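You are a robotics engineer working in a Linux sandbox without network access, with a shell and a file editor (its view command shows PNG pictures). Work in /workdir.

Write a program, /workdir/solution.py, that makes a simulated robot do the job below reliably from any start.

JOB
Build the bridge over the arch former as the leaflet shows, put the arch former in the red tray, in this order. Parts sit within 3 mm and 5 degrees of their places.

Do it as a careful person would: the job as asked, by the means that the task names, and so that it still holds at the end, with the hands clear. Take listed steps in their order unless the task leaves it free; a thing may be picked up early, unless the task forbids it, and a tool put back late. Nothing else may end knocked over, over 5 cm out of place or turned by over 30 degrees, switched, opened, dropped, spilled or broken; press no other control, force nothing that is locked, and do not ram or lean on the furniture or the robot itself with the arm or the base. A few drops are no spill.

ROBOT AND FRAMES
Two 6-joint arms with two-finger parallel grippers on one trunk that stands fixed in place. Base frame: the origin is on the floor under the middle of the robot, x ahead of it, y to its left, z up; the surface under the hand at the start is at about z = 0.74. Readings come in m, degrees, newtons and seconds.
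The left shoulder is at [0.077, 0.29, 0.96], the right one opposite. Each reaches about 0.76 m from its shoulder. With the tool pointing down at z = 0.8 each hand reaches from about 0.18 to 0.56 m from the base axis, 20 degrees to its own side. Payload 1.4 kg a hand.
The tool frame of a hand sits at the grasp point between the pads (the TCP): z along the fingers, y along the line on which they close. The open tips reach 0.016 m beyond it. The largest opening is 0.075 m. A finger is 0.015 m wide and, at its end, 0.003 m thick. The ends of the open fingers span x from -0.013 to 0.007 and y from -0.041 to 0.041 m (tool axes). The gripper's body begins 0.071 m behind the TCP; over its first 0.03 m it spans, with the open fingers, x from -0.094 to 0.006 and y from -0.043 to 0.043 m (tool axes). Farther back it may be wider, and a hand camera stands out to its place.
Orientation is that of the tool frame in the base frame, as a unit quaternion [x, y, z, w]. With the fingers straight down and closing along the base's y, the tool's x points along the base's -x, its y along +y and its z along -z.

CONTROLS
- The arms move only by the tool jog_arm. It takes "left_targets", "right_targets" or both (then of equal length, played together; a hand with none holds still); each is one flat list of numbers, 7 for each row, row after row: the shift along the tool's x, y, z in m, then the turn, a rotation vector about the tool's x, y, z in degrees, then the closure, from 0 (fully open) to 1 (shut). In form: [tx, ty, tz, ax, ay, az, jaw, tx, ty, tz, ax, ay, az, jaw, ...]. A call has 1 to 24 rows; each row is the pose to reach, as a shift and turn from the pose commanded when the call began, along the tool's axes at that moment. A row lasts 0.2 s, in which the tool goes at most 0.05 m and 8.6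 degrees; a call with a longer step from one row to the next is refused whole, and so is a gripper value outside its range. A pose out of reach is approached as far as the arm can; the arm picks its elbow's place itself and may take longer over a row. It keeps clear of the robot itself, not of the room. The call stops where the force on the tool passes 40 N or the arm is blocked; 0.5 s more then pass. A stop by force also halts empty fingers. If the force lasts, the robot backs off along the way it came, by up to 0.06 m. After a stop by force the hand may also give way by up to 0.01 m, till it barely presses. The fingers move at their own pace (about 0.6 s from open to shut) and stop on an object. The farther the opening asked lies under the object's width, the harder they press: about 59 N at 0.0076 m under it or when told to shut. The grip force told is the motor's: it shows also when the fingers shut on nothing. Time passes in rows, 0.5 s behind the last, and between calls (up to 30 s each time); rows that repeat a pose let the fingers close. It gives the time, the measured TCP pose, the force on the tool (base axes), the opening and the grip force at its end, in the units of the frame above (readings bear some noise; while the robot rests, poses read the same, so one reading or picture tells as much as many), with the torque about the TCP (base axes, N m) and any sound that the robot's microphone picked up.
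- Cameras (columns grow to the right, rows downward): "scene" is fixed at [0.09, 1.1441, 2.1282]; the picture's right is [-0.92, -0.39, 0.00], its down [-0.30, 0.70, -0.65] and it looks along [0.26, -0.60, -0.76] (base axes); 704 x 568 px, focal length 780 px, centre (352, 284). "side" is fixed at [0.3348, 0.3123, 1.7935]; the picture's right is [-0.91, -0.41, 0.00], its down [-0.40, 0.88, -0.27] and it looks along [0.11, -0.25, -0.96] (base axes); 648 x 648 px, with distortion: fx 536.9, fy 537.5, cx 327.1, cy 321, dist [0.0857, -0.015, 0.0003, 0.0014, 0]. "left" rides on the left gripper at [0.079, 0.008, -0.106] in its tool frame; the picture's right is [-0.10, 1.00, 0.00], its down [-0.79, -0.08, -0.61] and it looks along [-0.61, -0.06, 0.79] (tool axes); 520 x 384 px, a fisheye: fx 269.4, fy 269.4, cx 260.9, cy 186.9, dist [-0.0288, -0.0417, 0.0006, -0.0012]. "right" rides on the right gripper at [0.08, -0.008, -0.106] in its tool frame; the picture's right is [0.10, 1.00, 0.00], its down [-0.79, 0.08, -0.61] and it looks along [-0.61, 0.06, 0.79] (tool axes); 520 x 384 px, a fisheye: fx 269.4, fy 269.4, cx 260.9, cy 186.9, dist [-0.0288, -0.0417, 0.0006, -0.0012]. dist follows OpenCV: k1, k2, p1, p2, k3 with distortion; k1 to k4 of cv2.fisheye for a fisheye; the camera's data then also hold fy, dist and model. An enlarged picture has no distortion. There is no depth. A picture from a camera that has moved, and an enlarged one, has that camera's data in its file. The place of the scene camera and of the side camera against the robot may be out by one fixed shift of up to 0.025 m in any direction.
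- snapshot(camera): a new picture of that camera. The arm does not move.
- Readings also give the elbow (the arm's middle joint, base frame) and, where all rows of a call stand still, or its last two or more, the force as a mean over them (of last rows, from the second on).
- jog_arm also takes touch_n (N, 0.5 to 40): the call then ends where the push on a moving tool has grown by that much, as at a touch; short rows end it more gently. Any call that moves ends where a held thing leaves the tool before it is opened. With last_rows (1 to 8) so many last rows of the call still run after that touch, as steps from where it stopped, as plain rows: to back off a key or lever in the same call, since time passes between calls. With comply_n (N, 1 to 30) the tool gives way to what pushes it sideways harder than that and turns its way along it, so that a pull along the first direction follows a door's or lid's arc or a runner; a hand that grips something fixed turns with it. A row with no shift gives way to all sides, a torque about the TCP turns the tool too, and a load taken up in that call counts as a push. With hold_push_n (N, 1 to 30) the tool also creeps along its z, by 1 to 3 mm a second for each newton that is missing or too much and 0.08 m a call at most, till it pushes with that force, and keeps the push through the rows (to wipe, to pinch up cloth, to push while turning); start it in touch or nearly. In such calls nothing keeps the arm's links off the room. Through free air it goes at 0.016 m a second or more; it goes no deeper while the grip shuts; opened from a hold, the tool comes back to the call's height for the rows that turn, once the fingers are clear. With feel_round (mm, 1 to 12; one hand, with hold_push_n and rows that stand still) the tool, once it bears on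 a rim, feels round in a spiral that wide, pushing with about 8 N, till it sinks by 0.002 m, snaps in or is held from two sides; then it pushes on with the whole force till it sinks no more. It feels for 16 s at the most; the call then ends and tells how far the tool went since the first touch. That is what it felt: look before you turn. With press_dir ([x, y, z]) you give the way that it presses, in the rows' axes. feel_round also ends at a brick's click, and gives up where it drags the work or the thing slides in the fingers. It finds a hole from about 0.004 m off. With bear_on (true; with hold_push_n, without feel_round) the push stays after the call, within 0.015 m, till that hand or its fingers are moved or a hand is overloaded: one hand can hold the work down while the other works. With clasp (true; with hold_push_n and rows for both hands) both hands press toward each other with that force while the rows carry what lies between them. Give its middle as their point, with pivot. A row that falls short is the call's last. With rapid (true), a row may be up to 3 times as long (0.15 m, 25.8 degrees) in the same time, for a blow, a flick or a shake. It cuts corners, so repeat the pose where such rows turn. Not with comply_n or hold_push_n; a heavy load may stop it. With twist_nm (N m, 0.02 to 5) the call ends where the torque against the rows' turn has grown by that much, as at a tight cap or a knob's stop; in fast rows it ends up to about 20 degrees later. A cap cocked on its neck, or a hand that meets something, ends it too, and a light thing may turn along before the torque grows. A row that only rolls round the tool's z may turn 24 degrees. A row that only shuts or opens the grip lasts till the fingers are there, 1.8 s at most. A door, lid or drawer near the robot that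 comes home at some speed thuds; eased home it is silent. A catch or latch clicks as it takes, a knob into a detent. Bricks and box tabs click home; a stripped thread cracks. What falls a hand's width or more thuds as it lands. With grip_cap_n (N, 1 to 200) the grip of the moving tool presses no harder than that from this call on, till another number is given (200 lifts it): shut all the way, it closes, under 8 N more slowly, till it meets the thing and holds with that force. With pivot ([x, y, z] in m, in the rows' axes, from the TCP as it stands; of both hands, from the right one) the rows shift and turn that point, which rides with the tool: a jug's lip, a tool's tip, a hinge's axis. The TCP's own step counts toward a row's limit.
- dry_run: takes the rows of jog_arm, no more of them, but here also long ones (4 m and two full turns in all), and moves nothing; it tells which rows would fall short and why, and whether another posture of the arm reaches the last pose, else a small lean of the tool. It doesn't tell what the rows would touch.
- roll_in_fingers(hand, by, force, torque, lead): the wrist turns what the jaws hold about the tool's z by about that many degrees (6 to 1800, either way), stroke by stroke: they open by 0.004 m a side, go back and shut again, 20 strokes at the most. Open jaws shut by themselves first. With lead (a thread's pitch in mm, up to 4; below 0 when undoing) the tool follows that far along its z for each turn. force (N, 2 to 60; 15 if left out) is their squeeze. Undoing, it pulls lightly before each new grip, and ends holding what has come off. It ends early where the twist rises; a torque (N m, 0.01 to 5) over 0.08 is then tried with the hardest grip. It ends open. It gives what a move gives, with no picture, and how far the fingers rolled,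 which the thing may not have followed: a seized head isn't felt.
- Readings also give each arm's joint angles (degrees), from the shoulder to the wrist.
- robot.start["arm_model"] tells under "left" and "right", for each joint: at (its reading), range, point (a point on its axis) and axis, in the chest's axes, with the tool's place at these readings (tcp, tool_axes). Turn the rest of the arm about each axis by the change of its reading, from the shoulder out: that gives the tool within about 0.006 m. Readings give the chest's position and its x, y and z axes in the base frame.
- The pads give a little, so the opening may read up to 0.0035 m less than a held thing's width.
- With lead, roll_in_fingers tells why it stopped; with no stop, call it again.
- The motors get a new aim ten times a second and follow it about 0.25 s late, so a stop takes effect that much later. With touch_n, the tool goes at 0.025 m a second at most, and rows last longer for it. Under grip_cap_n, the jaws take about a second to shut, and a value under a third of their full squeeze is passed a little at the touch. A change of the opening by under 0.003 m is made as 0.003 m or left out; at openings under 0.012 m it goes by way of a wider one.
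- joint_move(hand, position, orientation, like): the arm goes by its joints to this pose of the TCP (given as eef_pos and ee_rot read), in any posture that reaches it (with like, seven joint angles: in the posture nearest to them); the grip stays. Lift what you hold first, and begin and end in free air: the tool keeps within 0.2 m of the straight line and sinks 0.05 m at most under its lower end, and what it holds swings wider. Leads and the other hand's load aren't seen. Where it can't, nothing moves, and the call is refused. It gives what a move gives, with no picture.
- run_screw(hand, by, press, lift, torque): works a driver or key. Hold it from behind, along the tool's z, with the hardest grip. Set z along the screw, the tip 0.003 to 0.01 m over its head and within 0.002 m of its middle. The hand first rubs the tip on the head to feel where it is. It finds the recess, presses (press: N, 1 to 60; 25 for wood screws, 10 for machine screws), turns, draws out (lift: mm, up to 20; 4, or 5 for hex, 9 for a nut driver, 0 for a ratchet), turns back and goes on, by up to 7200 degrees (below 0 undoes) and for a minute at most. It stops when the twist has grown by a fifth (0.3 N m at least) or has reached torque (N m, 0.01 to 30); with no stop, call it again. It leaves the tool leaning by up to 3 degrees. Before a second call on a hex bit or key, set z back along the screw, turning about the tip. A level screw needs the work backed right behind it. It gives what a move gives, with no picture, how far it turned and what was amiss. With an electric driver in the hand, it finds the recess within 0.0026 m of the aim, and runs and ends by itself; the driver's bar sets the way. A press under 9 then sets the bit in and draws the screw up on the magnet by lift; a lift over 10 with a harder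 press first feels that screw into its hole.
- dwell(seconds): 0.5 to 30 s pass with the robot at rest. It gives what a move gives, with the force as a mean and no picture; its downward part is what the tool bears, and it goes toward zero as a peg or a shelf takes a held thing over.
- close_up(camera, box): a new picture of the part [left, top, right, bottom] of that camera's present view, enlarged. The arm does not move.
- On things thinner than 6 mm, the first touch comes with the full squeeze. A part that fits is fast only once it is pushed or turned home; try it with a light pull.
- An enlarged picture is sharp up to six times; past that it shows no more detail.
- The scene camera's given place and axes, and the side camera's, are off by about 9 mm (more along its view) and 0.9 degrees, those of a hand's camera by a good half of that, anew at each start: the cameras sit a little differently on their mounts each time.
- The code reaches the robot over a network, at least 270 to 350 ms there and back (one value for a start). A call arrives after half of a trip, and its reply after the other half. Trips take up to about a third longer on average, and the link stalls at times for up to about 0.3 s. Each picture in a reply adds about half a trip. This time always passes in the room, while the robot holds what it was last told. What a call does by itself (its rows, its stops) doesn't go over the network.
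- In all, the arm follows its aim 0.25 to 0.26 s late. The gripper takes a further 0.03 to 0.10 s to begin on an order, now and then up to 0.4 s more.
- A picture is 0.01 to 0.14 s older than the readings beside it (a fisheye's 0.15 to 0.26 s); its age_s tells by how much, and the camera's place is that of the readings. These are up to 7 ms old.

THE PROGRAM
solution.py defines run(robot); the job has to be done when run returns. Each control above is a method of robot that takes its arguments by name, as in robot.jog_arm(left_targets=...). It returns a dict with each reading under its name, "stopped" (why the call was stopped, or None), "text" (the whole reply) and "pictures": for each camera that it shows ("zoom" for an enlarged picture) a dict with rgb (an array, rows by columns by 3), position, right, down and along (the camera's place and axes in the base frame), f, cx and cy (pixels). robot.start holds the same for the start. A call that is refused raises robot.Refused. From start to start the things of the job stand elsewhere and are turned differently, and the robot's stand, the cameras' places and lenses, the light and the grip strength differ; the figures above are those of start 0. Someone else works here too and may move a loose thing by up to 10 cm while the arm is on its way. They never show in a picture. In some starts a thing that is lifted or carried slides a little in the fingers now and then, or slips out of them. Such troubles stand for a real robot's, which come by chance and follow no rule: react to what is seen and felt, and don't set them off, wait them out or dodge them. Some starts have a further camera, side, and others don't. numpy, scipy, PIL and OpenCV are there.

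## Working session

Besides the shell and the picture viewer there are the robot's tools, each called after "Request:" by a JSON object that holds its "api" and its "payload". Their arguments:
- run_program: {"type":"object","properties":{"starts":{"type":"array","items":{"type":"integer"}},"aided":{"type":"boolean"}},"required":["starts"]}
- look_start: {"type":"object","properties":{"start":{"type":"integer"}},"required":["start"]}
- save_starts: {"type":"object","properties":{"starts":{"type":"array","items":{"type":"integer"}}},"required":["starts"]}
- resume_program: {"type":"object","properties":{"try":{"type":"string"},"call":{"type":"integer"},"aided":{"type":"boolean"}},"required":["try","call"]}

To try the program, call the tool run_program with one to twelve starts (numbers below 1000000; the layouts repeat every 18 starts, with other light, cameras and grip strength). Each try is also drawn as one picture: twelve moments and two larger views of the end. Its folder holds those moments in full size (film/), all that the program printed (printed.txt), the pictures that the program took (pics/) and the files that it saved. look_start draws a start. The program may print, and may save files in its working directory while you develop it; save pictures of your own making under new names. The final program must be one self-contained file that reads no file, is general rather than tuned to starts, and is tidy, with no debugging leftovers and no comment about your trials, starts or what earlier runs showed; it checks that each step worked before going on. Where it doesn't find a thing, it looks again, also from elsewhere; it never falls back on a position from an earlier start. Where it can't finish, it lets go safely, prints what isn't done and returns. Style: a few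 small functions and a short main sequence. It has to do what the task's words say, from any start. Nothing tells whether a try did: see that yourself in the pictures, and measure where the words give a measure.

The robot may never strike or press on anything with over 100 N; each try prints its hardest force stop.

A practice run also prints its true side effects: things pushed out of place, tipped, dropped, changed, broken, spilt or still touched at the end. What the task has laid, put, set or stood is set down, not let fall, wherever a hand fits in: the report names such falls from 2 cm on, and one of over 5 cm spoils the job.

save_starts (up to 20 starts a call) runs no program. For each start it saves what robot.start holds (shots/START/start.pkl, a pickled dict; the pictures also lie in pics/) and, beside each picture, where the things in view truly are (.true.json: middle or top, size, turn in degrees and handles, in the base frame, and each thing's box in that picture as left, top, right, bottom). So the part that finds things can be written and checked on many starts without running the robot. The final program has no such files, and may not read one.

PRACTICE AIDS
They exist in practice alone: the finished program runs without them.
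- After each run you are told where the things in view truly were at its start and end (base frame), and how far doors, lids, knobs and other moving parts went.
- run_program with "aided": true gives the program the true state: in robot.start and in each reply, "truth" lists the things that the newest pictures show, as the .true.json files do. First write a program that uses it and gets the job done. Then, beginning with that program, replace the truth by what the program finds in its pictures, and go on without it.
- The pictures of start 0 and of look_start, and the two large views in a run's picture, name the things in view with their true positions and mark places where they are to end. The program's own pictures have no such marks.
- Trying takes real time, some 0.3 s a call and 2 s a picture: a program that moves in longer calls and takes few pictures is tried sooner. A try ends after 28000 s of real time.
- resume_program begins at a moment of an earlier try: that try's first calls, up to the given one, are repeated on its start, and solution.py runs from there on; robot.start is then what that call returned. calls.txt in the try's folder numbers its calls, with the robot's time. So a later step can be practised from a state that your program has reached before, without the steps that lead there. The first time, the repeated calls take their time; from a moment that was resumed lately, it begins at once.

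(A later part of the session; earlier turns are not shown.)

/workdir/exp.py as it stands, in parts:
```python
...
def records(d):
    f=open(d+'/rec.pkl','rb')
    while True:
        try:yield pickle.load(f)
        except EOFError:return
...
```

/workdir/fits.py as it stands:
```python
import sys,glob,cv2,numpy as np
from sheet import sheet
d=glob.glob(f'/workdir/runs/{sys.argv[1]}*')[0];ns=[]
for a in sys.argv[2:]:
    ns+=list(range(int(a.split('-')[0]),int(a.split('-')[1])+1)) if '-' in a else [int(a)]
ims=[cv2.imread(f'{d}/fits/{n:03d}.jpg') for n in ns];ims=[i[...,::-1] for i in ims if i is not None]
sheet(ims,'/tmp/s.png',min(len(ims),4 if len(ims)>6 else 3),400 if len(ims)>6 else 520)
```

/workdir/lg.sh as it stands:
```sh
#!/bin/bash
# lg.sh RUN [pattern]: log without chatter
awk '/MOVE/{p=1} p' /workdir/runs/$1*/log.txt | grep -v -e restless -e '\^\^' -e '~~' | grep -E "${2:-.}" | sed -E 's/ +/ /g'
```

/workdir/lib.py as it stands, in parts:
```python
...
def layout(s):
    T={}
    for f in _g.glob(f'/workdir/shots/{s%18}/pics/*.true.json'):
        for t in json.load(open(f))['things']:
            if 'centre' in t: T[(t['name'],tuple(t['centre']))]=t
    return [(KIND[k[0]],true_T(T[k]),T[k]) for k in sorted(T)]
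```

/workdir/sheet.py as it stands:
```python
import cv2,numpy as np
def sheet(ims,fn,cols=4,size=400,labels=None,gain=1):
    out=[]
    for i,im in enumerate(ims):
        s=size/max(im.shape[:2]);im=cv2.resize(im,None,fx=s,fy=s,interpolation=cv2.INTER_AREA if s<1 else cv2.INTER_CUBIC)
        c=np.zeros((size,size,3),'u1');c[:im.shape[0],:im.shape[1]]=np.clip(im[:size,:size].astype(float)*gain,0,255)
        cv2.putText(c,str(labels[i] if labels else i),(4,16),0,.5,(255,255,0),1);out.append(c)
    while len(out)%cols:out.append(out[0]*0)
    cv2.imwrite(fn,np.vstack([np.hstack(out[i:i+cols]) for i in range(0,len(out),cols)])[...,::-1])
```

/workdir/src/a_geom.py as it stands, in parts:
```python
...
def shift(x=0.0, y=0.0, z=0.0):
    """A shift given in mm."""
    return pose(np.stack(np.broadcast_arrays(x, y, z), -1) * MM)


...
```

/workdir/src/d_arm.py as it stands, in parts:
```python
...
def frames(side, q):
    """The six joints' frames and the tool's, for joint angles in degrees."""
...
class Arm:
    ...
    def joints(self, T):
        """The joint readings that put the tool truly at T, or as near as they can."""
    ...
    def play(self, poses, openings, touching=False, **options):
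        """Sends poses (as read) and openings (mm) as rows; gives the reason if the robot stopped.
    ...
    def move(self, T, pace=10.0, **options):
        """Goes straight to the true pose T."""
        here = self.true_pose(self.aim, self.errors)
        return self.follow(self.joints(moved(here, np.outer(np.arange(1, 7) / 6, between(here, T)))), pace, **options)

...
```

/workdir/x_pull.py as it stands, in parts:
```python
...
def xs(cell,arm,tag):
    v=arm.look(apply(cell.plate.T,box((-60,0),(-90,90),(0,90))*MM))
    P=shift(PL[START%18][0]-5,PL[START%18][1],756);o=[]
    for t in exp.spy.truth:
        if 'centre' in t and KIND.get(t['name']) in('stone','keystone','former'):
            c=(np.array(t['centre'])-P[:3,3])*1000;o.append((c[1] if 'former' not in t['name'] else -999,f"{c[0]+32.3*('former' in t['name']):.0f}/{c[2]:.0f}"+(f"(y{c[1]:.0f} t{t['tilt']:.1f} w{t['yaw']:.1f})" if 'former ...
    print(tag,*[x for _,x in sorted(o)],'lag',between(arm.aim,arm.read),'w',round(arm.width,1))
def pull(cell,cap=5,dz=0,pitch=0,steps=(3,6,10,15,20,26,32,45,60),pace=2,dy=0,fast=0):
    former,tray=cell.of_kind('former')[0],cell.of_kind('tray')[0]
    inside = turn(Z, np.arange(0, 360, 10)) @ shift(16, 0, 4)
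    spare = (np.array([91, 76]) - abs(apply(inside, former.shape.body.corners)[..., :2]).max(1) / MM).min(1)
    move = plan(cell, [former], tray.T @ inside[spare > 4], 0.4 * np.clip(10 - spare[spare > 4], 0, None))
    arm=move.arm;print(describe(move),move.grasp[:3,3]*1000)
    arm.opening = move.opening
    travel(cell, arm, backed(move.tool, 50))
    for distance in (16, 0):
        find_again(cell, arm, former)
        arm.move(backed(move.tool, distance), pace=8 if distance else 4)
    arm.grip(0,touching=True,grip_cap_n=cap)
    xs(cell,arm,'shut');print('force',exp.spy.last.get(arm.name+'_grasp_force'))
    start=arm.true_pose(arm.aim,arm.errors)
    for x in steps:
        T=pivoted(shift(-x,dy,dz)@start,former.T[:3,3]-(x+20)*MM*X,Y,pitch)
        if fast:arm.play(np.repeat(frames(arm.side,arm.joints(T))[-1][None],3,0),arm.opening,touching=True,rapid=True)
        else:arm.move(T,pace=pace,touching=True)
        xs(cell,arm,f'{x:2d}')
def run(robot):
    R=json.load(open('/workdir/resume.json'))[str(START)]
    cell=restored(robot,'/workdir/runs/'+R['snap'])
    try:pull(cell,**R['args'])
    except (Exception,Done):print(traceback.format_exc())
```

Request:
{"api": "resume_program", "payload": {"try": "025_start109", "call": 466, "aided": true}}

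```text
start 109: the program ran to its end; ended at 1064 s after 11 calls; force stops 0; side effects: bridge centring is still touched; picture: runs/027_start109/film.png
truly, at the start (base frame, m): abutment block middle [0.347, -0.221, 0.764], turned -14.0 degrees; abutment block middle [0.307, -0.306, 0.764], turned 24.0 degrees; arch stone middle [0.387, -0.024, 0.753], turned -62.0 degrees; arch stone middle [0.388, 0.077, 0.753], turned 10.0 degrees; arch stone middle [0.334, 0.392, 0.753], turned -173.0 degrees; arch stone middle [0.379, 0.325, 0.753], turned 21.0 degrees; arch stone middle [0.608, 0.218, 0.753], turned 175.0 degrees; arch stone middle [0.341, 0.238, 0.753], turned -147.0 degrees; keystone middle [0.536, 0.415, 0.753], turned 86.0 degrees; bridge pier middle [0.396, -0.142, 0.772], turned 23.0 degrees; bridge pier middle [0.46, -0.125, 0.772], turned 9.0 degrees; road deck middle [0.316, 0.033, 0.749], turned -91.0 degrees; model lamp post middle [0.417, -0.263, 0.77], turned 70.0 degrees; arch former middle [0.533, 0.114, 0.786], turned -10.0 degrees; red tray top [0.54, -0.285, 0.744], turned -90.0 degrees; red tray middle [0.54, -0.285, 0.752], turned -90.0 degrees
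truly, at the end (base frame, m): abutment block middle [0.53, -0.05, 0.774], turned -90.0 degrees; abutment block middle [0.53, 0.15, 0.774], turned 90.0 degrees; arch stone middle [0.529, -0.02, 0.795], turned 90.0 degrees; arch stone middle [0.53, -0.001, 0.813], turned 90.0 degrees; arch stone middle [0.53, 0.121, 0.795], turned -90.0 degrees; arch stone middle [0.529, 0.101, 0.814], turned -90.0 degrees; arch stone middle [0.53, 0.077, 0.825], turned -90.0 degrees; arch stone middle [0.531, 0.023, 0.826], turned -90.0 degrees; keystone middle [0.529, 0.05, 0.83], turned -90.0 degrees; bridge pier middle [0.531, 0.168, 0.822], turned 90.0 degrees; bridge pier middle [0.53, -0.067, 0.822], turned -90.0 degrees; road deck middle [0.531, 0.051, 0.854], turned 90.0 degrees; model lamp post middle [0.531, 0.051, 0.884], turned 107.0 degrees; arch former middle [0.442, 0.051, 0.786], turned -90.0 degrees; red tray top [0.54, -0.285, 0.744], turned -90.0 degrees; red tray middle [0.54, -0.285, 0.752], turned -90.0 degrees
right former w22 twist 0 from [535.74  24.64] to [ 548.77 -299.55  743.29] last=True tilt 0 lean d36 [-83.02   0.    22.77]
shut -1/30(y1 t0.0 w-90.0) -1/39 0/57 1/69 -1/74 0/69 -1/58 0/39 lag [ 1.35  0.77  0.47  0.09 -0.33 -0.16] w 21.8
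force None
55 -56/30(y1 t0.0 w-90.0) -1/39 0/57 1/70 -1/74 0/69 -1/58 0/39 lag [ 2.74  0.56  1.2   0.23 -0.75 -0.17] w 21.8
```

```bash
cd /workdir && python3 - <<'E'
s=open('x_pull.py').read()
a=s.index("    for x in steps:");b=s.index("def run(")
s=s[:a]+'''    for x,dy,dz,fast in steps:
        T=shift(-x,dy,dz)@start
        if fast:arm.play(np.repeat(frames(arm.side,arm.joints(T))[-1][None],3,0),arm.opening,touching=True,rapid=True)
        else:arm.move(T,pace=pace,touching=True)
        xs(cell,arm,f'{x} {dy} {dz} {fast}')
'''+s[b:]
open('x_pull.py','w').write(s)
E
cp x_pull.py solution.py
cat > resume.json <<'E'
{"109":{"snap":"025_start109/snaps/466.pkl","args":{"cap":5,"pace":3,"steps":[[32,0,0,0],[-3,0,0,0],[32,-2,0,1],[-3,0,0,1],[32,2,0,1],[-3,0,0,1],[32,0,2,1],[-3,0,0,1],[32,0,-2,1],[-3,0,0,1],[32,0,-2,0],[-3,0,0,1],[32,2,0,0],[-3,0,0,1],[32,-2,0,0]]}}}
E
```

```text
(no output)
```

Request:
{"api": "resume_program", "payload": {"try": "025_start109", "call": 466, "aided": true}}

```text
start 109: the program ran to its end; ended at 1110 s after 46 calls; force stops 0; side effects: bridge centring is still touched; picture: runs/028_start109/film.png
truly, at the start (base frame, m): abutment block middle [0.347, -0.221, 0.764], turned -14.0 degrees; abutment block middle [0.307, -0.306, 0.764], turned 24.0 degrees; arch stone middle [0.387, -0.024, 0.753], turned -62.0 degrees; arch stone middle [0.388, 0.077, 0.753], turned 10.0 degrees; arch stone middle [0.334, 0.392, 0.753], turned -173.0 degrees; arch stone middle [0.379, 0.325, 0.753], turned 21.0 degrees; arch stone middle [0.608, 0.218, 0.753], turned 175.0 degrees; arch stone middle [0.341, 0.238, 0.753], turned -147.0 degrees; keystone middle [0.536, 0.415, 0.753], turned 86.0 degrees;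 bridge pier middle [0.396, -0.142, 0.772], turned 23.0 degrees; bridge pier middle [0.46, -0.125, 0.772], turned 9.0 degrees; road deck middle [0.316, 0.033, 0.749], turned -91.0 degrees; model lamp post middle [0.417, -0.263, 0.77], turned 70.0 degrees; arch former middle [0.533, 0.114, 0.786], turned -10.0 degrees; red tray top [0.54, -0.285, 0.744], turned -90.0 degrees; red tray middle [0.54, -0.285, 0.752], turned -90.0 degrees
truly, at the end (base frame, m): abutment block middle [0.53, -0.05, 0.774], turned -90.0 degrees; abutment block middle [0.53, 0.15, 0.774], turned 90.0 degrees; arch stone middle [0.53, -0.021, 0.795], turned 90.0 degrees; arch stone middle [0.538, 0.036, 0.778], turned 90.0 degrees; arch stone middle [0.549, 0.101, 0.781], turned -97.0 degrees; arch stone middle [0.66, 0.109, 0.753], turned -60.0 degrees; arch stone middle [0.685, 0.01, 0.753], turned -87.0 degrees; arch stone middle [0.604, 0.055, 0.753], turned -112.0 degrees; keystone middle [0.615, 0.222, 0.754], turned 44.0 degrees; bridge pier middle [0.53, 0.168, 0.822], turned 90.0 degrees; bridge pier middle [0.53, -0.067, 0.822], turned -90.0 degrees; road deck middle [0.531, 0.05, 0.854], turned 90.0 degrees; model lamp post middle [0.531, 0.051, 0.884], turned 107.0 degrees; arch former middle [0.451, 0.047, 0.788], turned -90.0 degrees; red tray top [0.54, -0.285, 0.744], turned -90.0 degrees; red tray middle [0.54, -0.285, 0.752], turned -90.0 degrees
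right former w22 twist 0 from [535.74  24.64] to [ 548.77 -299.55  743.29] last=True tilt 0 lean d36 [-83.02   0.    22.77]
shut -1/30(y1 t0.0 w-90.0) -1/39 0/57 1/69 -1/74 0/69 -1/58 0/39 lag [ 1.13 -0.18 -0.1  -0.13  0.06 -0.25] w 21.8
force None
32 0 0 0 -29/30(y-1 t0.0 w-90.0) -1/39 0/58 1/70 -2/74 0/69 -1/58 0/39 lag [ 3.71 -0.37  0.12 -0.01 -0.69 -0.03] w 21.8
-3 0 0 0 -1/31(y2 t0.0 w-90.0) -1/39 0/57 1/69 0/74 1/70 0/58 0/39 lag [-1.47 -0.82  0.01 -0.19  0.31 -0.24] w 21.8
32 -2 0 1 -32/30(y-2 t0.0 w-90.0) -2/39 -6/58 -19/70 -22/74 -20/69 -1/57 0/39 lag [ 1.46 -0.22  0.42  0.   -0.05  0.04] w 21.8
-3 0 0 1 -1/31(y1 t1.0 w-90.0) -2/39 3/57 4/69 2/74 4/70 11/58 0/39 lag [-1.6  -1.02  1.26 -0.16  0.47 -0.11] w 21.8
32 2 0 1 -30/30(y2 t0.0 w-90.0) -2/39 3/57 1/69 -1/74 1/70 11/58 0/39 lag [ 2.71  0.02  0.54 -0.02 -0.25 -0.16] w 21.8
-3 0 0 1 0/31(y0 t1.0 w-90.0) -2/39 5/57 4/70 2/74 4/70 12/57 0/39 lag [-0.32 -1.73  0.8  -0.24  0.36 -0.13] w 21.8
32 0 2 1 -32/31(y0 t1.0 w-90.0) -2/39 4/58 4/70 1/74 4/69 12/57 0/39 lag [ 0.83 -0.03 -0.21 -0.09  0.27  0.02] w 21.8
-3 0 0 1 0/31(y2 t1.0 w-90.0) 0/39 10/59 155/-3 25/68 30/72 94/6 1/39 lag [-0.34 -0.6   0.79 -0.26  0.41 -0.25] w 21.8
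32 0 -2 1 -28/30(y0 t0.0 w-90.0) -1/40 155/-3 6/22 74/-3 130/-3 -1/38 85/-2 lag [ 4.79 -0.19  2.05  0.05 -0.52  0.08] w 21.8
-3 0 0 1 -26/30(y1 t0.0 w-90.0) -1/40 155/-3 8/22 74/-3 130/-3 0/38 85/-2 lag [-13.58  -2.4   -3.7   -0.43   3.45   0.5 ] w 22.1
32 0 -2 0 -42/31(y-1 t1.0 w-90.0) -1/39 155/-3 8/22 74/-3 130/-3 -2/36 85/-2 lag [ 2.06 -0.71 -0.72 -0.05 -0.17 -0.12] w 21.8
-3 0 0 1 -26/31(y1 t0.0 w-90.0) -1/39 155/-3 8/22 74/-3 19/25 130/-3 85/-2 lag [-10.58  -2.29  -4.06  -0.23   2.61   0.39] w 22.0
32 2 0 0 -45/32(y1 t2.0 w-90.0) 0/39 155/-3 8/22 74/-3 19/25 130/-3 85/-2 lag [ 0.85 -0.86 -0.76 -0.07 -0.03 -0.09] w 21.8
-3 0 0 1 -34/30(y-1 t0.0 w-83.0) 0/39 155/-3 8/22 74/-3 19/25 130/-3 85/-2 lag [-16.08  -7.28  -4.98  -1.97   4.02   1.61] w 23.7
32 -2 0 0 -47/32(y-3 t1.0 w-90.0) 0/39 155/-3 8/22 74/-3 19/25 130/-3 85/-2 lag [ 1.95 -0.26 -1.31 -0.04  0.23  0.12] w 21.8
```

```bash
cd /workdir
for s in 108 109 110 111 113 114 115 116 117 119; do echo "== $s"; ./lg.sh 025_start$s 'TROUBLE|NUDGE|PRESS|REPICK|MISSING|UNSEEN|END|Error|STOP' | cut -c1-110 | head -16; done
```

```text
== 108
[160] STOP ['time_s: 370.7', "left joints allow a turn about the tool's z of: [100.0, -140.0]", 'stopped in ro
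[160] TROUBLE the left arm was stopped on its way: stopped in row 6 (left hand): the held thing left the tool;
[263] STOP ['time_s: 621.6', "left joints allow a turn about the tool's z of: [10.0, -10.0]", 'stopped in row 
[269] TROUBLE the stone is not where it was seen
[343] TROUBLE the stone is not where it was seen
[375] TROUBLE the stone is not where it was seen
[406] TROUBLE the stone is not where it was seen
[481] REPICK ston7
[484] TROUBLE the stone is not where it was seen
[512] MISSING ['stone']
[540] MISSING ['stone']
[540] TROUBLE not found: stone
== 109
[92] TROUBLE the abutment is not where it was seen
[491] UNSEEN ston6
== 110
[170] TROUBLE the stone is not where it was seen
[453] UNSEEN abut2
[476] NUDGE ston6 1.771200682578522 right [np.float64(55.0)] -0.40881391625551156
[487] NUDGE ston6 -7.968601198859782 right [np.float64(47.0)] -14.104334104778244
[515] TROUBLE the tray is not where it was seen
[526] TROUBLE the bridge does not show where it stood
[532] TROUBLE the bridge does not show where it stood
[539] TROUBLE the bridge does not show where it stood
[546] TROUBLE the bridge does not show where it stood
[553] TROUBLE the bridge does not show where it stood
[560] TROUBLE the bridge does not show where it stood
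== 111
[221] PRESS ston4 [ 2.71 0.68 -0.9 0.07 1.44 -3.75] left 5.8329838012751125
[229] NUDGE ston4 2.22914544423225 left [np.float64(53.25)] 0.26861353987615094
[411] REPICK deck12
[515] UNSEEN ston4
== 113
[208] NUDGE ston3 -2.6425608214980523 right [np.float64(51.0)] 24.903295113848298
[216] NUDGE ston3 1.9810061718935623 right [np.float64(49.75)] 26.8554577936952
[224] NUDGE ston3 1.7816807601842566 right [np.float64(49.75)] 26.603017434212806
[225] STOP ['time_s: 533.2', "right joints allow a turn about the tool's z of: [10.0, -40.0]", 'stopped in row
[230] REPICK ston3
[282] NUDGE ston4 -2.6823273864781116 left [np.float64(52.0)] -15.11544727336498
[328] TROUBLE the bridge does not show where it stood
[427] NUDGE ston7 -3.4009034952269257 left [np.float64(63.25)] -20.069920255296466
[459] NUDGE ston8 -2.4900159727779814 left [np.float64(54.25)] -14.884912085927223
[493] NUDGE ston8 -1.9558734880272821 left [np.float64(53.5)] -14.82766405084222
[547] NUDGE ston8 -2.049299715491837 left [np.float64(52.5)] -20.346310368380166
[558] NUDGE ston6 -1.7048177551558519 left [np.float64(53.25)] -14.815585925999283
[569] NUDGE ston7 -1.8574680935379284 left [np.float64(62.5)] -19.559311958358453
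[580] NUDGE ston5 -1.8690007454702506 right [np.float64(51.25)] 24.89481662581397
[590] TROUBLE the bridge does not show where it stood
[622] PRESS ston4 [-1.88 -0.44 1.33 0.74 -0.48 3.65] left 7.630363703067519
== 114
[300] NUDGE ston4 -1.7461929374033014 left [np.float64(53.25)] -15.172497305143505
[334] NUDGE ston7 -2.564477602630566 left [np.float64(60.75)] -19.478300457354003
[366] NUDGE ston8 -3.543896179863726 left [np.float64(52.75)] -14.93038758579105
[401] NUDGE keys9 -3.4970426835205792 left [np.float64(52.5)] -14.512333835274534
[557] UNSEEN ston4
== 115
[68] TROUBLE the fingers met something on their way to the former
[155] STOP ['time_s: 370.6', "left joints allow a turn about the tool's z of: [50.0, -20.0]", 'stopped in row 
[155] TROUBLE the left arm was stopped on its way: stopped in row 8 (left hand): the held thing left the tool;
[209] STOP ['time_s: 537.1', "left joints allow a turn about the tool's z of: [100.0, -140.0]", 'stopped in ro
[209] TROUBLE the left arm was stopped on its way: stopped in row 4 (left hand): the held thing left the tool;
[397] STOP ['time_s: 1023.9', "right joints allow a turn about the tool's z of: [40.0, -190.0]", 'heard: thud'
[397] TROUBLE the right arm was stopped on its way: stopped in row 7 (right hand): the held thing left the too
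[427] MISSING ['stone']
[454] MISSING ['stone']
[454] TROUBLE not found: stone
[482] MISSING ['stone']
[511] MISSING ['stone']
[511] TROUBLE not found: stone
[541] MISSING ['stone']
[570] MISSING ['stone']
[570] TROUBLE not found: stone
== 116
[117] TROUBLE the abutment is not where it was seen
[361] NUDGE ston8 -2.2419338255506016 right [np.float64(50.5)] -0.35352406742397247
[516] UNSEEN ston6
== 117
[219] STOP ['time_s: 506.5', "left joints allow a turn about the tool's z of: [150.0, -90.0]", 'heard: thud', 
[219] TROUBLE the left arm was stopped on its way: stopped in row 6 (left hand): the held thing left the tool;
[323] PRESS ston8 [ 0.39 -0.56 4.41 -3.92 -0.09 0.01] left 14.118523560752434
[393] PRESS ston4 [-0.2 3.57 1.74 2.2 1. 1.31] left 8.65793410117016
[421] REPICK deck12
[442] REPICK deck12
[446] TROUBLE the fingers met something on their way to the deck
[474] MISSING ['deck']
[500] MISSING ['deck']
[500] TROUBLE not found: deck
[506] UNSEEN ston4
[508] UNSEEN keys9
[515] TROUBLE the keystone does not show at its place
[522] UNSEEN ston4
[524] UNSEEN ston6
[526] TROUBLE the bridge does not show where it stood
== 119
[99] TROUBLE the abutment is not where it was seen
[365] PRESS keys9 [-1.03 0.1 0.93 -0.49 -3.16 0.21] right 9.340293375823924
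[487] TROUBLE the deck does not go in
[592] UNSEEN ston6
```

```bash
cd /workdir && ./lg.sh 025_start115 | grep -v -e found -e runner -e TRUTH -e LAG| awk '/\[1(4[0-9]|5[0-5])\]|\[(19[5-9]|20[0-9])\]|\[3(8[5-9]|9[0-7])\]/' | cut -c1-330 | grep -v SITS | grep -v bridge; echo; ./lg.sh 025_start108 | grep -e '\[15[0-9]\] MOVE' -e STOP | cut -c1-330;  ./lg.sh 025_start117 | grep -e '\[21[0-9]\] MOVE' -e STOP | cut -c1-330; cat runs/025_start115/printed.txt | tail -5
```

```text
[142] #61 held abutment 0.60 467 [-0.47 -0.32 0.05 -0.08 -0.18 -0.17]
[145] MOVE left abutment w44 twist 0 from [ 450.08 -178.41] to [629.81 132.89 753.44] last=True tilt 9 lean d37 real 557 cpu 43 sim 342
[149] #62 lying abutment 0.61 383 [ 0.93 -3.83 2.72 -0.55 -0.24 -0.62]
[151] #63 lying abutment 0.64 391 [-0.27 -1.44 0.21 0.06 0.02 0.28]
[155] STOP ['time_s: 370.6', "left joints allow a turn about the tool's z of: [50.0, -20.0]", 'stopped in row 8 (left hand): the held thing left the tool; the commanded pose is now the measured one']
[155] TROUBLE the left arm was stopped on its way: stopped in row 8 (left hand): the held thing left the tool; the commanded pose is now the measured one
[195] #97 held abutment 0.56 466 [-0.33 -0.98 0.07 -1.11 -0.29 -0.07]
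[198] MOVE left abutment w44 twist 0 from [ 450.08 -182.41] to [629.81 132.89 753.44] last=True tilt 9 lean d37 real 818 cpu 93 sim 508
[203] #98 lying abutment 0.66 383 [ 1.38 -3.76 4.03 -0.43 -0.15 -0.08]
[205] #99 lying abutment 0.69 442 [ 0.55 -1.44 0.86 0.3 0.04 0.09]
[209] STOP ['time_s: 537.1', "left joints allow a turn about the tool's z of: [100.0, -140.0]", 'stopped in row 4 (left hand): the held thing left the tool; the commanded pose is now the measured one']
[209] TROUBLE the left arm was stopped on its way: stopped in row 4 (left hand): the held thing left the tool; the commanded pose is now the measured one
[385] #182 held stone 0.73 314 [ 0.35 -0.18 0.33 -0.84 -0.43 -0.15]
[388] MOVE right stone w44 twist 0 from [398.08 33.59] to [629.6 -9.38 807.11] last=True tilt 12 lean d61 real 1579 cpu 164 sim 997
[391] #183 lying stone 0.85 270 [ 0.14 -2.16 0.05 -0.05 -0.15 -0.07]
[393] #184 lying stone 0.79 307 [ 0.56 0.22 -0.18 -0.31 -0.16 -0.24]
[397] STOP ['time_s: 1023.9', "right joints allow a turn about the tool's z of: [40.0, -190.0]", 'heard: thud', 'stopped in row 7 (right hand): the held thing left the tool; the commanded pose is now the measured one']
[397] TROUBLE the right arm was stopped on its way: stopped in row 7 (right hand): the held thing left the tool; the commanded pose is now the measured one

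[160] STOP ['time_s: 370.7', "left joints allow a turn about the tool's z of: [100.0, -140.0]", 'stopped in row 6 (left hand): the held thing left the tool; the commanded pose is now the measured one']
[263] STOP ['time_s: 621.6', "left joints allow a turn about the tool's z of: [10.0, -10.0]", 'stopped in row 9 (left hand): the held thing left the tool; the commanded pose is now the measured one']
[210] MOVE left stone w44 twist 0 from [336.64 255.69] to [480.3 32.37 802.54] last=True tilt 0 lean d6 real 789 cpu 43 sim 484
[219] STOP ['time_s: 506.5', "left joints allow a turn about the tool's z of: [150.0, -90.0]", 'heard: thud', 'stopped in row 6 (left hand): the held thing left the tool; the commanded pose is now the measured one']
```

```bash
cd /workdir && python3 - <<'E'
import sys;sys.path.insert(0,'/workdir')
from exp import *
for run,ns in(('025_start115',(153,154,155,207,208,209,395,396,397,398,399)),('025_start108',(158,159,160,261,262,263)),('025_start117',(217,218,219))):
  for i,(n,k,r) in enumerate(records('/workdir/runs/'+run)):
    if i in ns and n=='jog_arm':
        h='left' if 'left_targets' in k else 'right'
        print(run[-3:],i,h,len(k[h+'_targets'])//7,'t',r['time_s'],np.array(r[h+'_eef_pos'])*1000,'w',r[h+'_grip_width'],r[h+'_grasp_force'],[l for l in r['text'].split('\n') if 'heard' in l])
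    if run.endswith('115') and i in(393,400,401,402,403,404,405,406) and r.get('truth'):
        T=r['truth']['things'] if isinstance(r['truth'],dict) else r['truth'];print(i,[t['centre'] for t in T if t['name']=='arch stone' and 'centre' in t])
E
./lg.sh 025_start108 | awk '/\[15[0-9]\] MOVE|\[14[0-9]\] MOVE|\[25[0-9]\] MOVE/' | cut -c1-150
```

```text
115 153 left 1 t 364.5 [ 447.4 -163.2  781.3] w 0.0437 52.1 []
115 154 left 11 t 367.6 [ 447.6 -162.5  808.9] w 0.0437 51.9 []
115 155 left 17 t 370.6 [574.8  29.6 867.7] w 0.0 40.1 []
115 207 left 1 t 532.0 [ 440.1 -170.   785.4] w 0.0433 51.9 []
115 208 left 11 t 535.0 [ 439.7 -168.9  811.5] w 0.0437 52.1 []
115 209 left 19 t 537.1 [ 479.8 -112.1  872.9] w 0.0 40.9 []
393 [[0.628, -0.019, 0.794], [0.56, 0.332, 0.753], [0.476, 0.281, 0.753], [0.397, 0.05, 0.753], [0.63, 0.119, 0.794], [0.501, 0.5, 0.753]]
115 395 right 1 t 1017.5 [393.7  58.6 769.5] w 0.0429 52.2 []
115 396 right 11 t 1020.7 [394.1  58.3 796.9] w 0.0429 52.0 []
115 397 right 24 t 1023.9 [399.8  45.3 874.5] w 0.0 39.1 ['heard: thud']
115 398 left 11 t 1026.9 [ 288.5  524.  1029.3] w 0.06 0.1 []
115 399 left 1 t 1028.2 [ 287.8  523.3 1028.9] w 0.0749 0.1 []
400 [[0.628, -0.019, 0.794], [0.56, 0.332, 0.753], [0.476, 0.281, 0.753], [0.519, 0.666, 0.014], [0.63, 0.119, 0.794], [0.501, 0.5, 0.753]]
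401 [[0.628, -0.019, 0.794], [0.56, 0.332, 0.753], [0.476, 0.281, 0.753], [0.519, 0.666, 0.014], [0.63, 0.119, 0.794], [0.501, 0.5, 0.753]]
402 [[0.628, -0.019, 0.794], [0.56, 0.332, 0.753], [0.476, 0.281, 0.753], [0.519, 0.666, 0.014], [0.63, 0.119, 0.794], [0.501, 0.5, 0.753]]
403 [[0.628, -0.019, 0.794], [0.56, 0.332, 0.753], [0.476, 0.281, 0.753], [0.519, 0.666, 0.014], [0.63, 0.119, 0.794], [0.501, 0.5, 0.753]]
404 [[0.628, -0.019, 0.794], [0.56, 0.332, 0.753], [0.476, 0.281, 0.753], [0.519, 0.666, 0.014], [0.63, 0.119, 0.794], [0.501, 0.5, 0.753]]
405 [[0.628, -0.019, 0.794], [0.56, 0.332, 0.753], [0.476, 0.281, 0.753], [0.519, 0.666, 0.014], [0.63, 0.119, 0.794], [0.501, 0.5, 0.753]]
406 [[0.628, -0.019, 0.794], [0.56, 0.332, 0.753], [0.476, 0.281, 0.753], [0.519, 0.666, 0.014], [0.63, 0.119, 0.794], [0.501, 0.5, 0.753]]
108 158 left 1 t 365.2 [388.5 241.4 767.6] w 0.0429 59.0 []
108 159 left 11 t 368.4 [388.6 241.7 795.3] w 0.0429 59.1 []
108 160 left 24 t 370.7 [371.4 204.6 886.2] w 0.0 44.9 []
108 261 left 23 t 617.8 [ 366.8 -181.5  817.3] w 0.0429 58.9 []
108 263 left 16 t 621.6 [ 363.9 -184.1  785.7] w 0.0 42.0 []
117 217 left 1 t 501.1 [338.7 266.8 761.1] w 0.043 60.3 []
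117 218 left 11 t 504.1 [340.2 266.7 789.5] w 0.043 59.8 []
117 219 left 24 t 506.5 [346.4 252.6 877.5] w 0.0 45.6 ['heard: thud']
[149] MOVE left stone w44 twist 0 from [386.13 251.09] to [ 364.97 -178.93 740. ] last=False tilt 0 lean u30 real 559 cpu 33 sim 342
[253] MOVE left stone w44 twist 0 from [335. 380.01] to [ 360.97 -178.93 740. ] last=False tilt 0 lean u24 real 931 cpu 61 sim 594
```

```bash
cd /workdir && ./lg.sh 025_start108 | grep -B3 'TROUBLE the stone' | grep -v LAG| cut -c1-140; ./lg.sh 025_start108 | awk '/\[4[67][0-9]\]/' | grep -e SITS -e miss -e TRUTH -e MOVE | cut -c1-240 | tail -9
```

```text
[263] STOP ['time_s: 621.6', "left joints allow a turn about the tool's z of: [10.0, -10.0]", 'stopped in row 9 (left hand): the held thing 
[265] MOVE right stone w44 twist 0 from [ 360.97 -178.93] to [580.97 14.1 802.54] last=True tilt 0 lean d54 real 977 cpu 63 sim 627
[269] #109 lying stone 0.20 268 [ 1.4 -2.9 -0.51 0.52 -0.23 -6.28]
[269] TROUBLE the stone is not where it was seen
--
[340] TRUTH f0(-3,1.0,-0.3 y-90 t0) a1(0,-0.3,0.2 y90 t0) a2(0,0.3,0.2 y-90 t0) s3(-1,0.8,-0.1 y-90 t54) s4(0,0.2,0.9 y-90 t54) s5(0,0.7,-0.
[340] MOVE left stone w44 twist 0 from [405.91 204.34] to [580.85 34.48 815.22] last=True tilt 6 lean u25 real 1241 cpu 87 sim 819
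[343] #150 lying stone 0.43 187 [-2.36 -0.36 -0.25 -0.04 0.01 1.19]
[343] TROUBLE the stone is not where it was seen
--
[372] runner-up lamp 0.22
[372] MOVE left stone w44 twist 0 from [403.86 204.28] to [580.75 34.48 815.98] last=True tilt 8 lean d37 real 1350 cpu 102 sim 901
[375] #169 lying stone 0.42 238 [ 0.72 -6.67 -0.12 0.06 -0.13 2.17]
[375] TROUBLE the stone is not where it was seen
--
[403] MOVE left stone w44 twist 0 from [404.15 203.48] to [580.85 34.48 815.22] last=True tilt 6 lean u25 real 1456 cpu 117 sim 986
[406] #188 lying stone 0.45 186 [ 1.11 -5.03 -0.19 0. 0.02 1.03]
[406] TROUBLE the stone is not where it was seen
--
[481] REPICK ston7
[481] MOVE left stone w44 twist 0 from [573.5 35.31] to [580.95 34.48 813.69] last=True tilt 2 lean u36 real 1717 cpu 139 sim 1184
[484] #225 lying stone 0.39 305 [-2.42 1.52 2.99 -0.28 -0.13 0.37]
[484] TROUBLE the stone is not where it was seen
[469] hover miss [ 0.53 0.53 -0.11 0.75 1.1 0.84]
[472] end miss [ 0.67 2. -1.41 0.77 0.9 0.29] 0.1
[479] SITS ston7 [-3.78 -0.25 9.89 0.44 -1.68 0.57] 0.72 203 False
[479] SITS ston5 [ 0.07 -0.13 -1.5 0.74 -0.17 1.11] 0.86 73 True
[479] TRUTH f0(-3,1.0,-0.3 y-90 t0) a1(0,-0.3,0.2 y90 t0) a2(0,-0.7,0.2 y-90 t0) s3(0,-5.2,2.9 y-89 t54) s4(0,0.2,0.9 y-90 t54) s5(0,-1.3,-1.2 y91 t36) s6(0,-0.7,0.8 y-90 t36) s7(0,1.7,0.5 y89 t99)
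```

```bash
cd /workdir && python3 fits.py 025_start108 150 169 188 219 222 223 224 225; ./lg.sh 025_start108 | awk '/\[(46[0-9]|47[0-9])\]/' | grep -v -e TRUTH -e LAG| cut -c1-130 | head -30
```

```text
[461] #213 lying stone 0.50 201 [ 0.17 -0.53 0.79 -0.02 0.05 -0.11]
[466] #214 bridge plate 0.60 736 [ 0.44 1.33 -0.3 -0.19 -0.41 0.06]
[466] #215 held stone 0.47 113 [ 0.16 -1.46 0.07 0.47 0.1 -0.03]
[466] goal [-0.12 0. 2.3 0. -6. -0. ] 7.883978233388831
[469] #216 bridge plate 0.66 705 [-1.07 -2.19 1.32 -0.43 0.06 -0.18]
[469] #217 held stone 0.74 104 [-0.39 -5.69 1.66 0.03 1.26 0.29]
[469] hover miss [ 0.53 0.53 -0.11 0.75 1.1 0.84]
[470] settle [ 0.27 -0.39 0.38]
[471] lag [ 0.87 -1.15 3.58 -0.31 0.24 0.08]
[472] #218 bridge plate 0.57 679 [-0.82 -1.49 0.63 0.05 0.03 -0.12]
[472] #219 held stone 0.52 97 [-0.23 1.81 -4.91 1.5 0.6 0.28]
[472] end miss [ 0.67 2. -1.41 0.77 0.9 0.29] 0.1
[473] settle [ 0.9 -0. 0. ]
[474] settle [ 1. -0. 0.]
[475] settle [ 0.7 -0. 0. ]
[479] #220 bridge plate 0.58 812 [-0.64 -0.22 1.2 0.06 0.12 -0.01]
[479] #221 built stone 0.72 203 [-3.44 -0.16 9.93 0.44 -1.68 0.56]
[479] SITS ston7 [-3.78 -0.25 9.89 0.44 -1.68 0.57] 0.72 203 False
[479] #222 built stone 0.86 73 [ 0.93 0.01 -1.4 0.74 -0.17 1.11]
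[479] SITS ston5 [ 0.07 -0.13 -1.5 0.74 -0.17 1.11] 0.86 73 True
```

View /tmp/s.png

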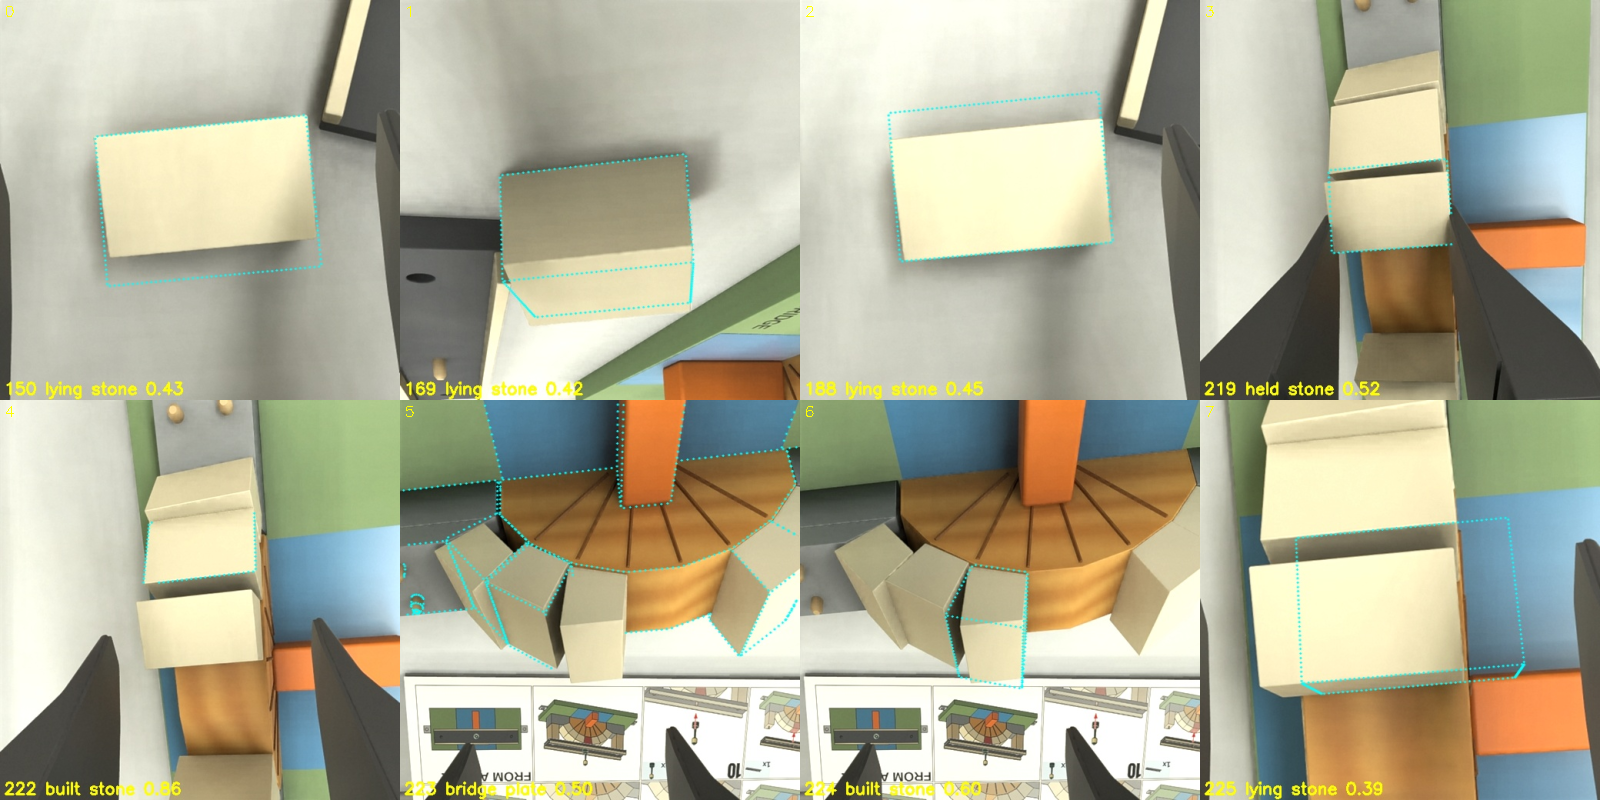

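```bash
cd /workdir && f(){ ./lg.sh 025_start$1 | awk -v a=$2 -v b=$3 '{n=substr($1,2,length($1)-2)+0} n>=a&&n<=b' | grep -v -e LAG -e found -e runner -e settle | sed -E 's/TRUTH.*(p10.*)/TRUTH \1/' | grep -E "${4:-.}" | cut -c1-135; echo; }; f 111 387 457 'deck|miss|lag|TRUTH|goal' | head -32;  f 117 398 446 'deck|miss|TRUTH|goal' | head -24
```

```text
[390] #189 lying deck 0.69 543 [ 0.05 -1.66 3.42 0.01 -0.06 -0. ]
[393] #190 lying deck 0.72 477 [-1.47 -1.96 0.93 0.06 -0.02 -0.26]
[399] #192 held deck 0.78 441 [ 0.36 -0.67 0.28 -0.14 -0.33 0.07]
[399] goal [0. 0. 0. 0. 0. 0.] 9.913391607010624
[402] #193 held deck 0.78 444 [ 0.01 -0.03 0.11 0.02 -0.07 -0.01]
[402] hover miss [-0.49 0.97 -0.39 0.73 -0.24 0.15]
[404] lag [-0.21 -0.62 3.42 -0.26 -0.01 0.12]
[406] #194 held deck 0.79 444 [ 0. 0. -0.02 0.02 -0.03 -0.01]
[406] end miss [-0.61 -1.48 3.51 -0.2 -0.08 0.12] 2.0
[409] #196 built deck 0.91 581 [ 2.61 -2.03 6.6 0.72 0.34 0.11]
[409] SITS deck12 [ 2.64 -2.19 6.55 0.73 0.33 0.11] 0.91 581 False
[409] TRUTH p10(-1,0.0,0.6 y90 t0) p11(0,-1.0,0.6 y-90 t0) d12(0,-1.0,-0.1 y-90 t0)
[411] #201 built deck 0.83 806 [-2.55 -0.45 4.2 0.12 0.95 0.39]
[411] SITS deck12 [-2.5 -0.49 4.18 0.11 0.94 0.39] 0.83 806 False
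[411] TRUTH p10(-1,0.0,0.6 y90 t0) p11(0,-1.0,0.6 y-90 t0) d12(0,-1.0,-0.1 y-90 t0)
[411] REPICK deck12
[411] MOVE left deck w50 twist 0 from [518.58 33.88] to [521.14 34.37 844.8 ] last=True tilt 0 lean u12 real 1493 cpu 75 sim 938
[413] #202 lying deck 0.84 538 [ 3.64 1.05 -0.48 -0.16 0.11 -0.02]
[416] #203 lying deck 0.76 470 [ 0.21 -0.12 -0.39 -0.1 0.04 -0.06]
[421] #205 held deck 0.77 445 [ 0.22 -0.04 -0.11 -0.13 -0.45 0.01]
[421] goal [0. 0. 0. 0. 0. 0.] 9.403125035020452
[423] #206 held deck 0.81 446 [ 0.03 0.07 -0.09 -0.12 -0.16 -0.02]
[423] hover miss [ 0.65 -0.62 0.31 0.27 -0.51 0.37]
[427] lag [-0.28 -1.71 8.06 -0.72 -0.07 -0.09]
[429] #207 held deck 0.77 430 [-0.1 0.37 -1.46 2.08 -0.15 -0.26]
[429] end miss [-0.99 -2.2 6.6 1.38 -0.21 -0.34] 8.1
[432] #208 held deck 0.79 432 [-0.02 0.2 -0.16 0.57 -0.11 0.01]
[432] hover miss [-0.24 -0.49 -2.53 1.14 -0.3 0.08]
[435] lag [-0.41 -2.96 10.5 -1.78 -0.05 -0.22]
[436] #209 held deck 0.78 426 [-0.08 0.28 -0.81 1.28 -0.04 -0.13]
[436] end miss [-0.45 -4.16 10.4 -0.42 -0.15 -0.23] 9.5
[438] #210 held deck 0.78 428 [-0.02 0.04 -0.12 0.24 0.21 -0. ]
[399] #209 lying deck 0.71 653 [-1.99 2.15 3.01 0.12 -0.03 0.15]
[401] #210 lying deck 0.69 590 [-0.89 -0.47 0.4 -0. -0.09 -0.13]
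[406] #212 held deck 0.70 544 [ 0.02 -1.76 0.81 -0.11 -0.19 0.12]
[406] goal [0. 0. 0. 0. 0. 0.] 13.507815018241615
[408] #213 held deck 0.74 512 [ 0.09 -0.3 0.11 0.04 -0.59 -0.01]
[408] hover miss [ 0.02 -1.42 -0.39 0.16 -0.73 0.29]
[413] #214 held deck 0.74 504 [ 0.02 0.02 0.12 -0. -0.42 -0.02]
[413] end miss [-0.4 -0.67 3.08 0.18 -0.39 -0.04] 1.7
[418] #216 built deck 0.85 699 [ 0.27 1.57 4.56 0.41 -1.79 -0.12]
[418] SITS deck12 [ 0.15 1.54 4.56 0.41 -1.79 -0.12] 0.85 699 False
[418] TRUTH p10(0,0.0,0.6 y-89 t0) p11(0,-1.0,0.6 y90 t0) d12(-1,-1.0,0.9 y-90 t0)
[421] #221 built deck 0.86 801 [-3.98 0.49 3.42 0.2 1.38 0.06]
[421] SITS deck12 [-3.88 0.52 3.41 0.2 1.38 0.05] 0.86 801 False
[421] TRUTH p10(0,0.0,0.6 y-89 t0) p11(0,-1.0,0.6 y90 t0) d12(-1,-1.0,0.9 y-90 t0)
[421] REPICK deck12
[421] MOVE left deck w50 twist 0 from [476.32 -10.06] to [480.3 -10.59 844.8 ] last=True tilt 0 lean d12 real 1555 cpu 94 sim 997
[424] #222 lying deck 0.71 647 [ 2.61 -0.54 -0.52 0.06 -0.33 -0.17]
[426] #223 lying deck 0.72 573 [ 0.14 -1.14 -0.07 0. -0.38 0.01]
[431] #225 held deck 0.71 524 [ 0.71 0.09 0.29 0.1 -0.84 -0.06]
[431] goal [0. 0. 0. 0. 0. 0.] 11.480738797526897
[433] #226 held deck 0.74 502 [ 0.11 0.65 0.1 0.02 -0.4 0.03]
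[433] hover miss [ 0.1 1.32 1.7 0.19 -0.94 0.19]
[436] #227 held deck 0.75 500 [ 0.06 -0.7 0.06 0.07 -0.51 -0.01]
[436] end miss [-0.12 -0.12 2.47 0.18 -0.89 0.22] 1.3
```

```bash
cd /workdir && python3 - <<'E'
import sys;sys.path.insert(0,'/workdir')
from exp import *
print([t for k,T,t in layout(3) if k=='deck'][0]['size'] if 'size' in layout(3)[0][2] else layout(3)[0][2])
for run,n in(('025_start111',397),('025_start117',404),('025_start109',411)):
  for i,(m,k,r) in enumerate(records('/workdir/runs/'+run)):
    if i==n:print(r.get('left_grip_width'),r.get('right_grip_width'))
ims=[cv2.imread(f'runs/025_start{s}/fits/{n:03d}.jpg')[...,::-1] for s,n in((111,196),(111,201),(117,221))]
sheet(ims,'/tmp/s.png',3,520)
E
```

```text
[0.28, 0.05, 0.019]
0.0493 0.0598
0.0493 0.042
0.0494 0.0421
```

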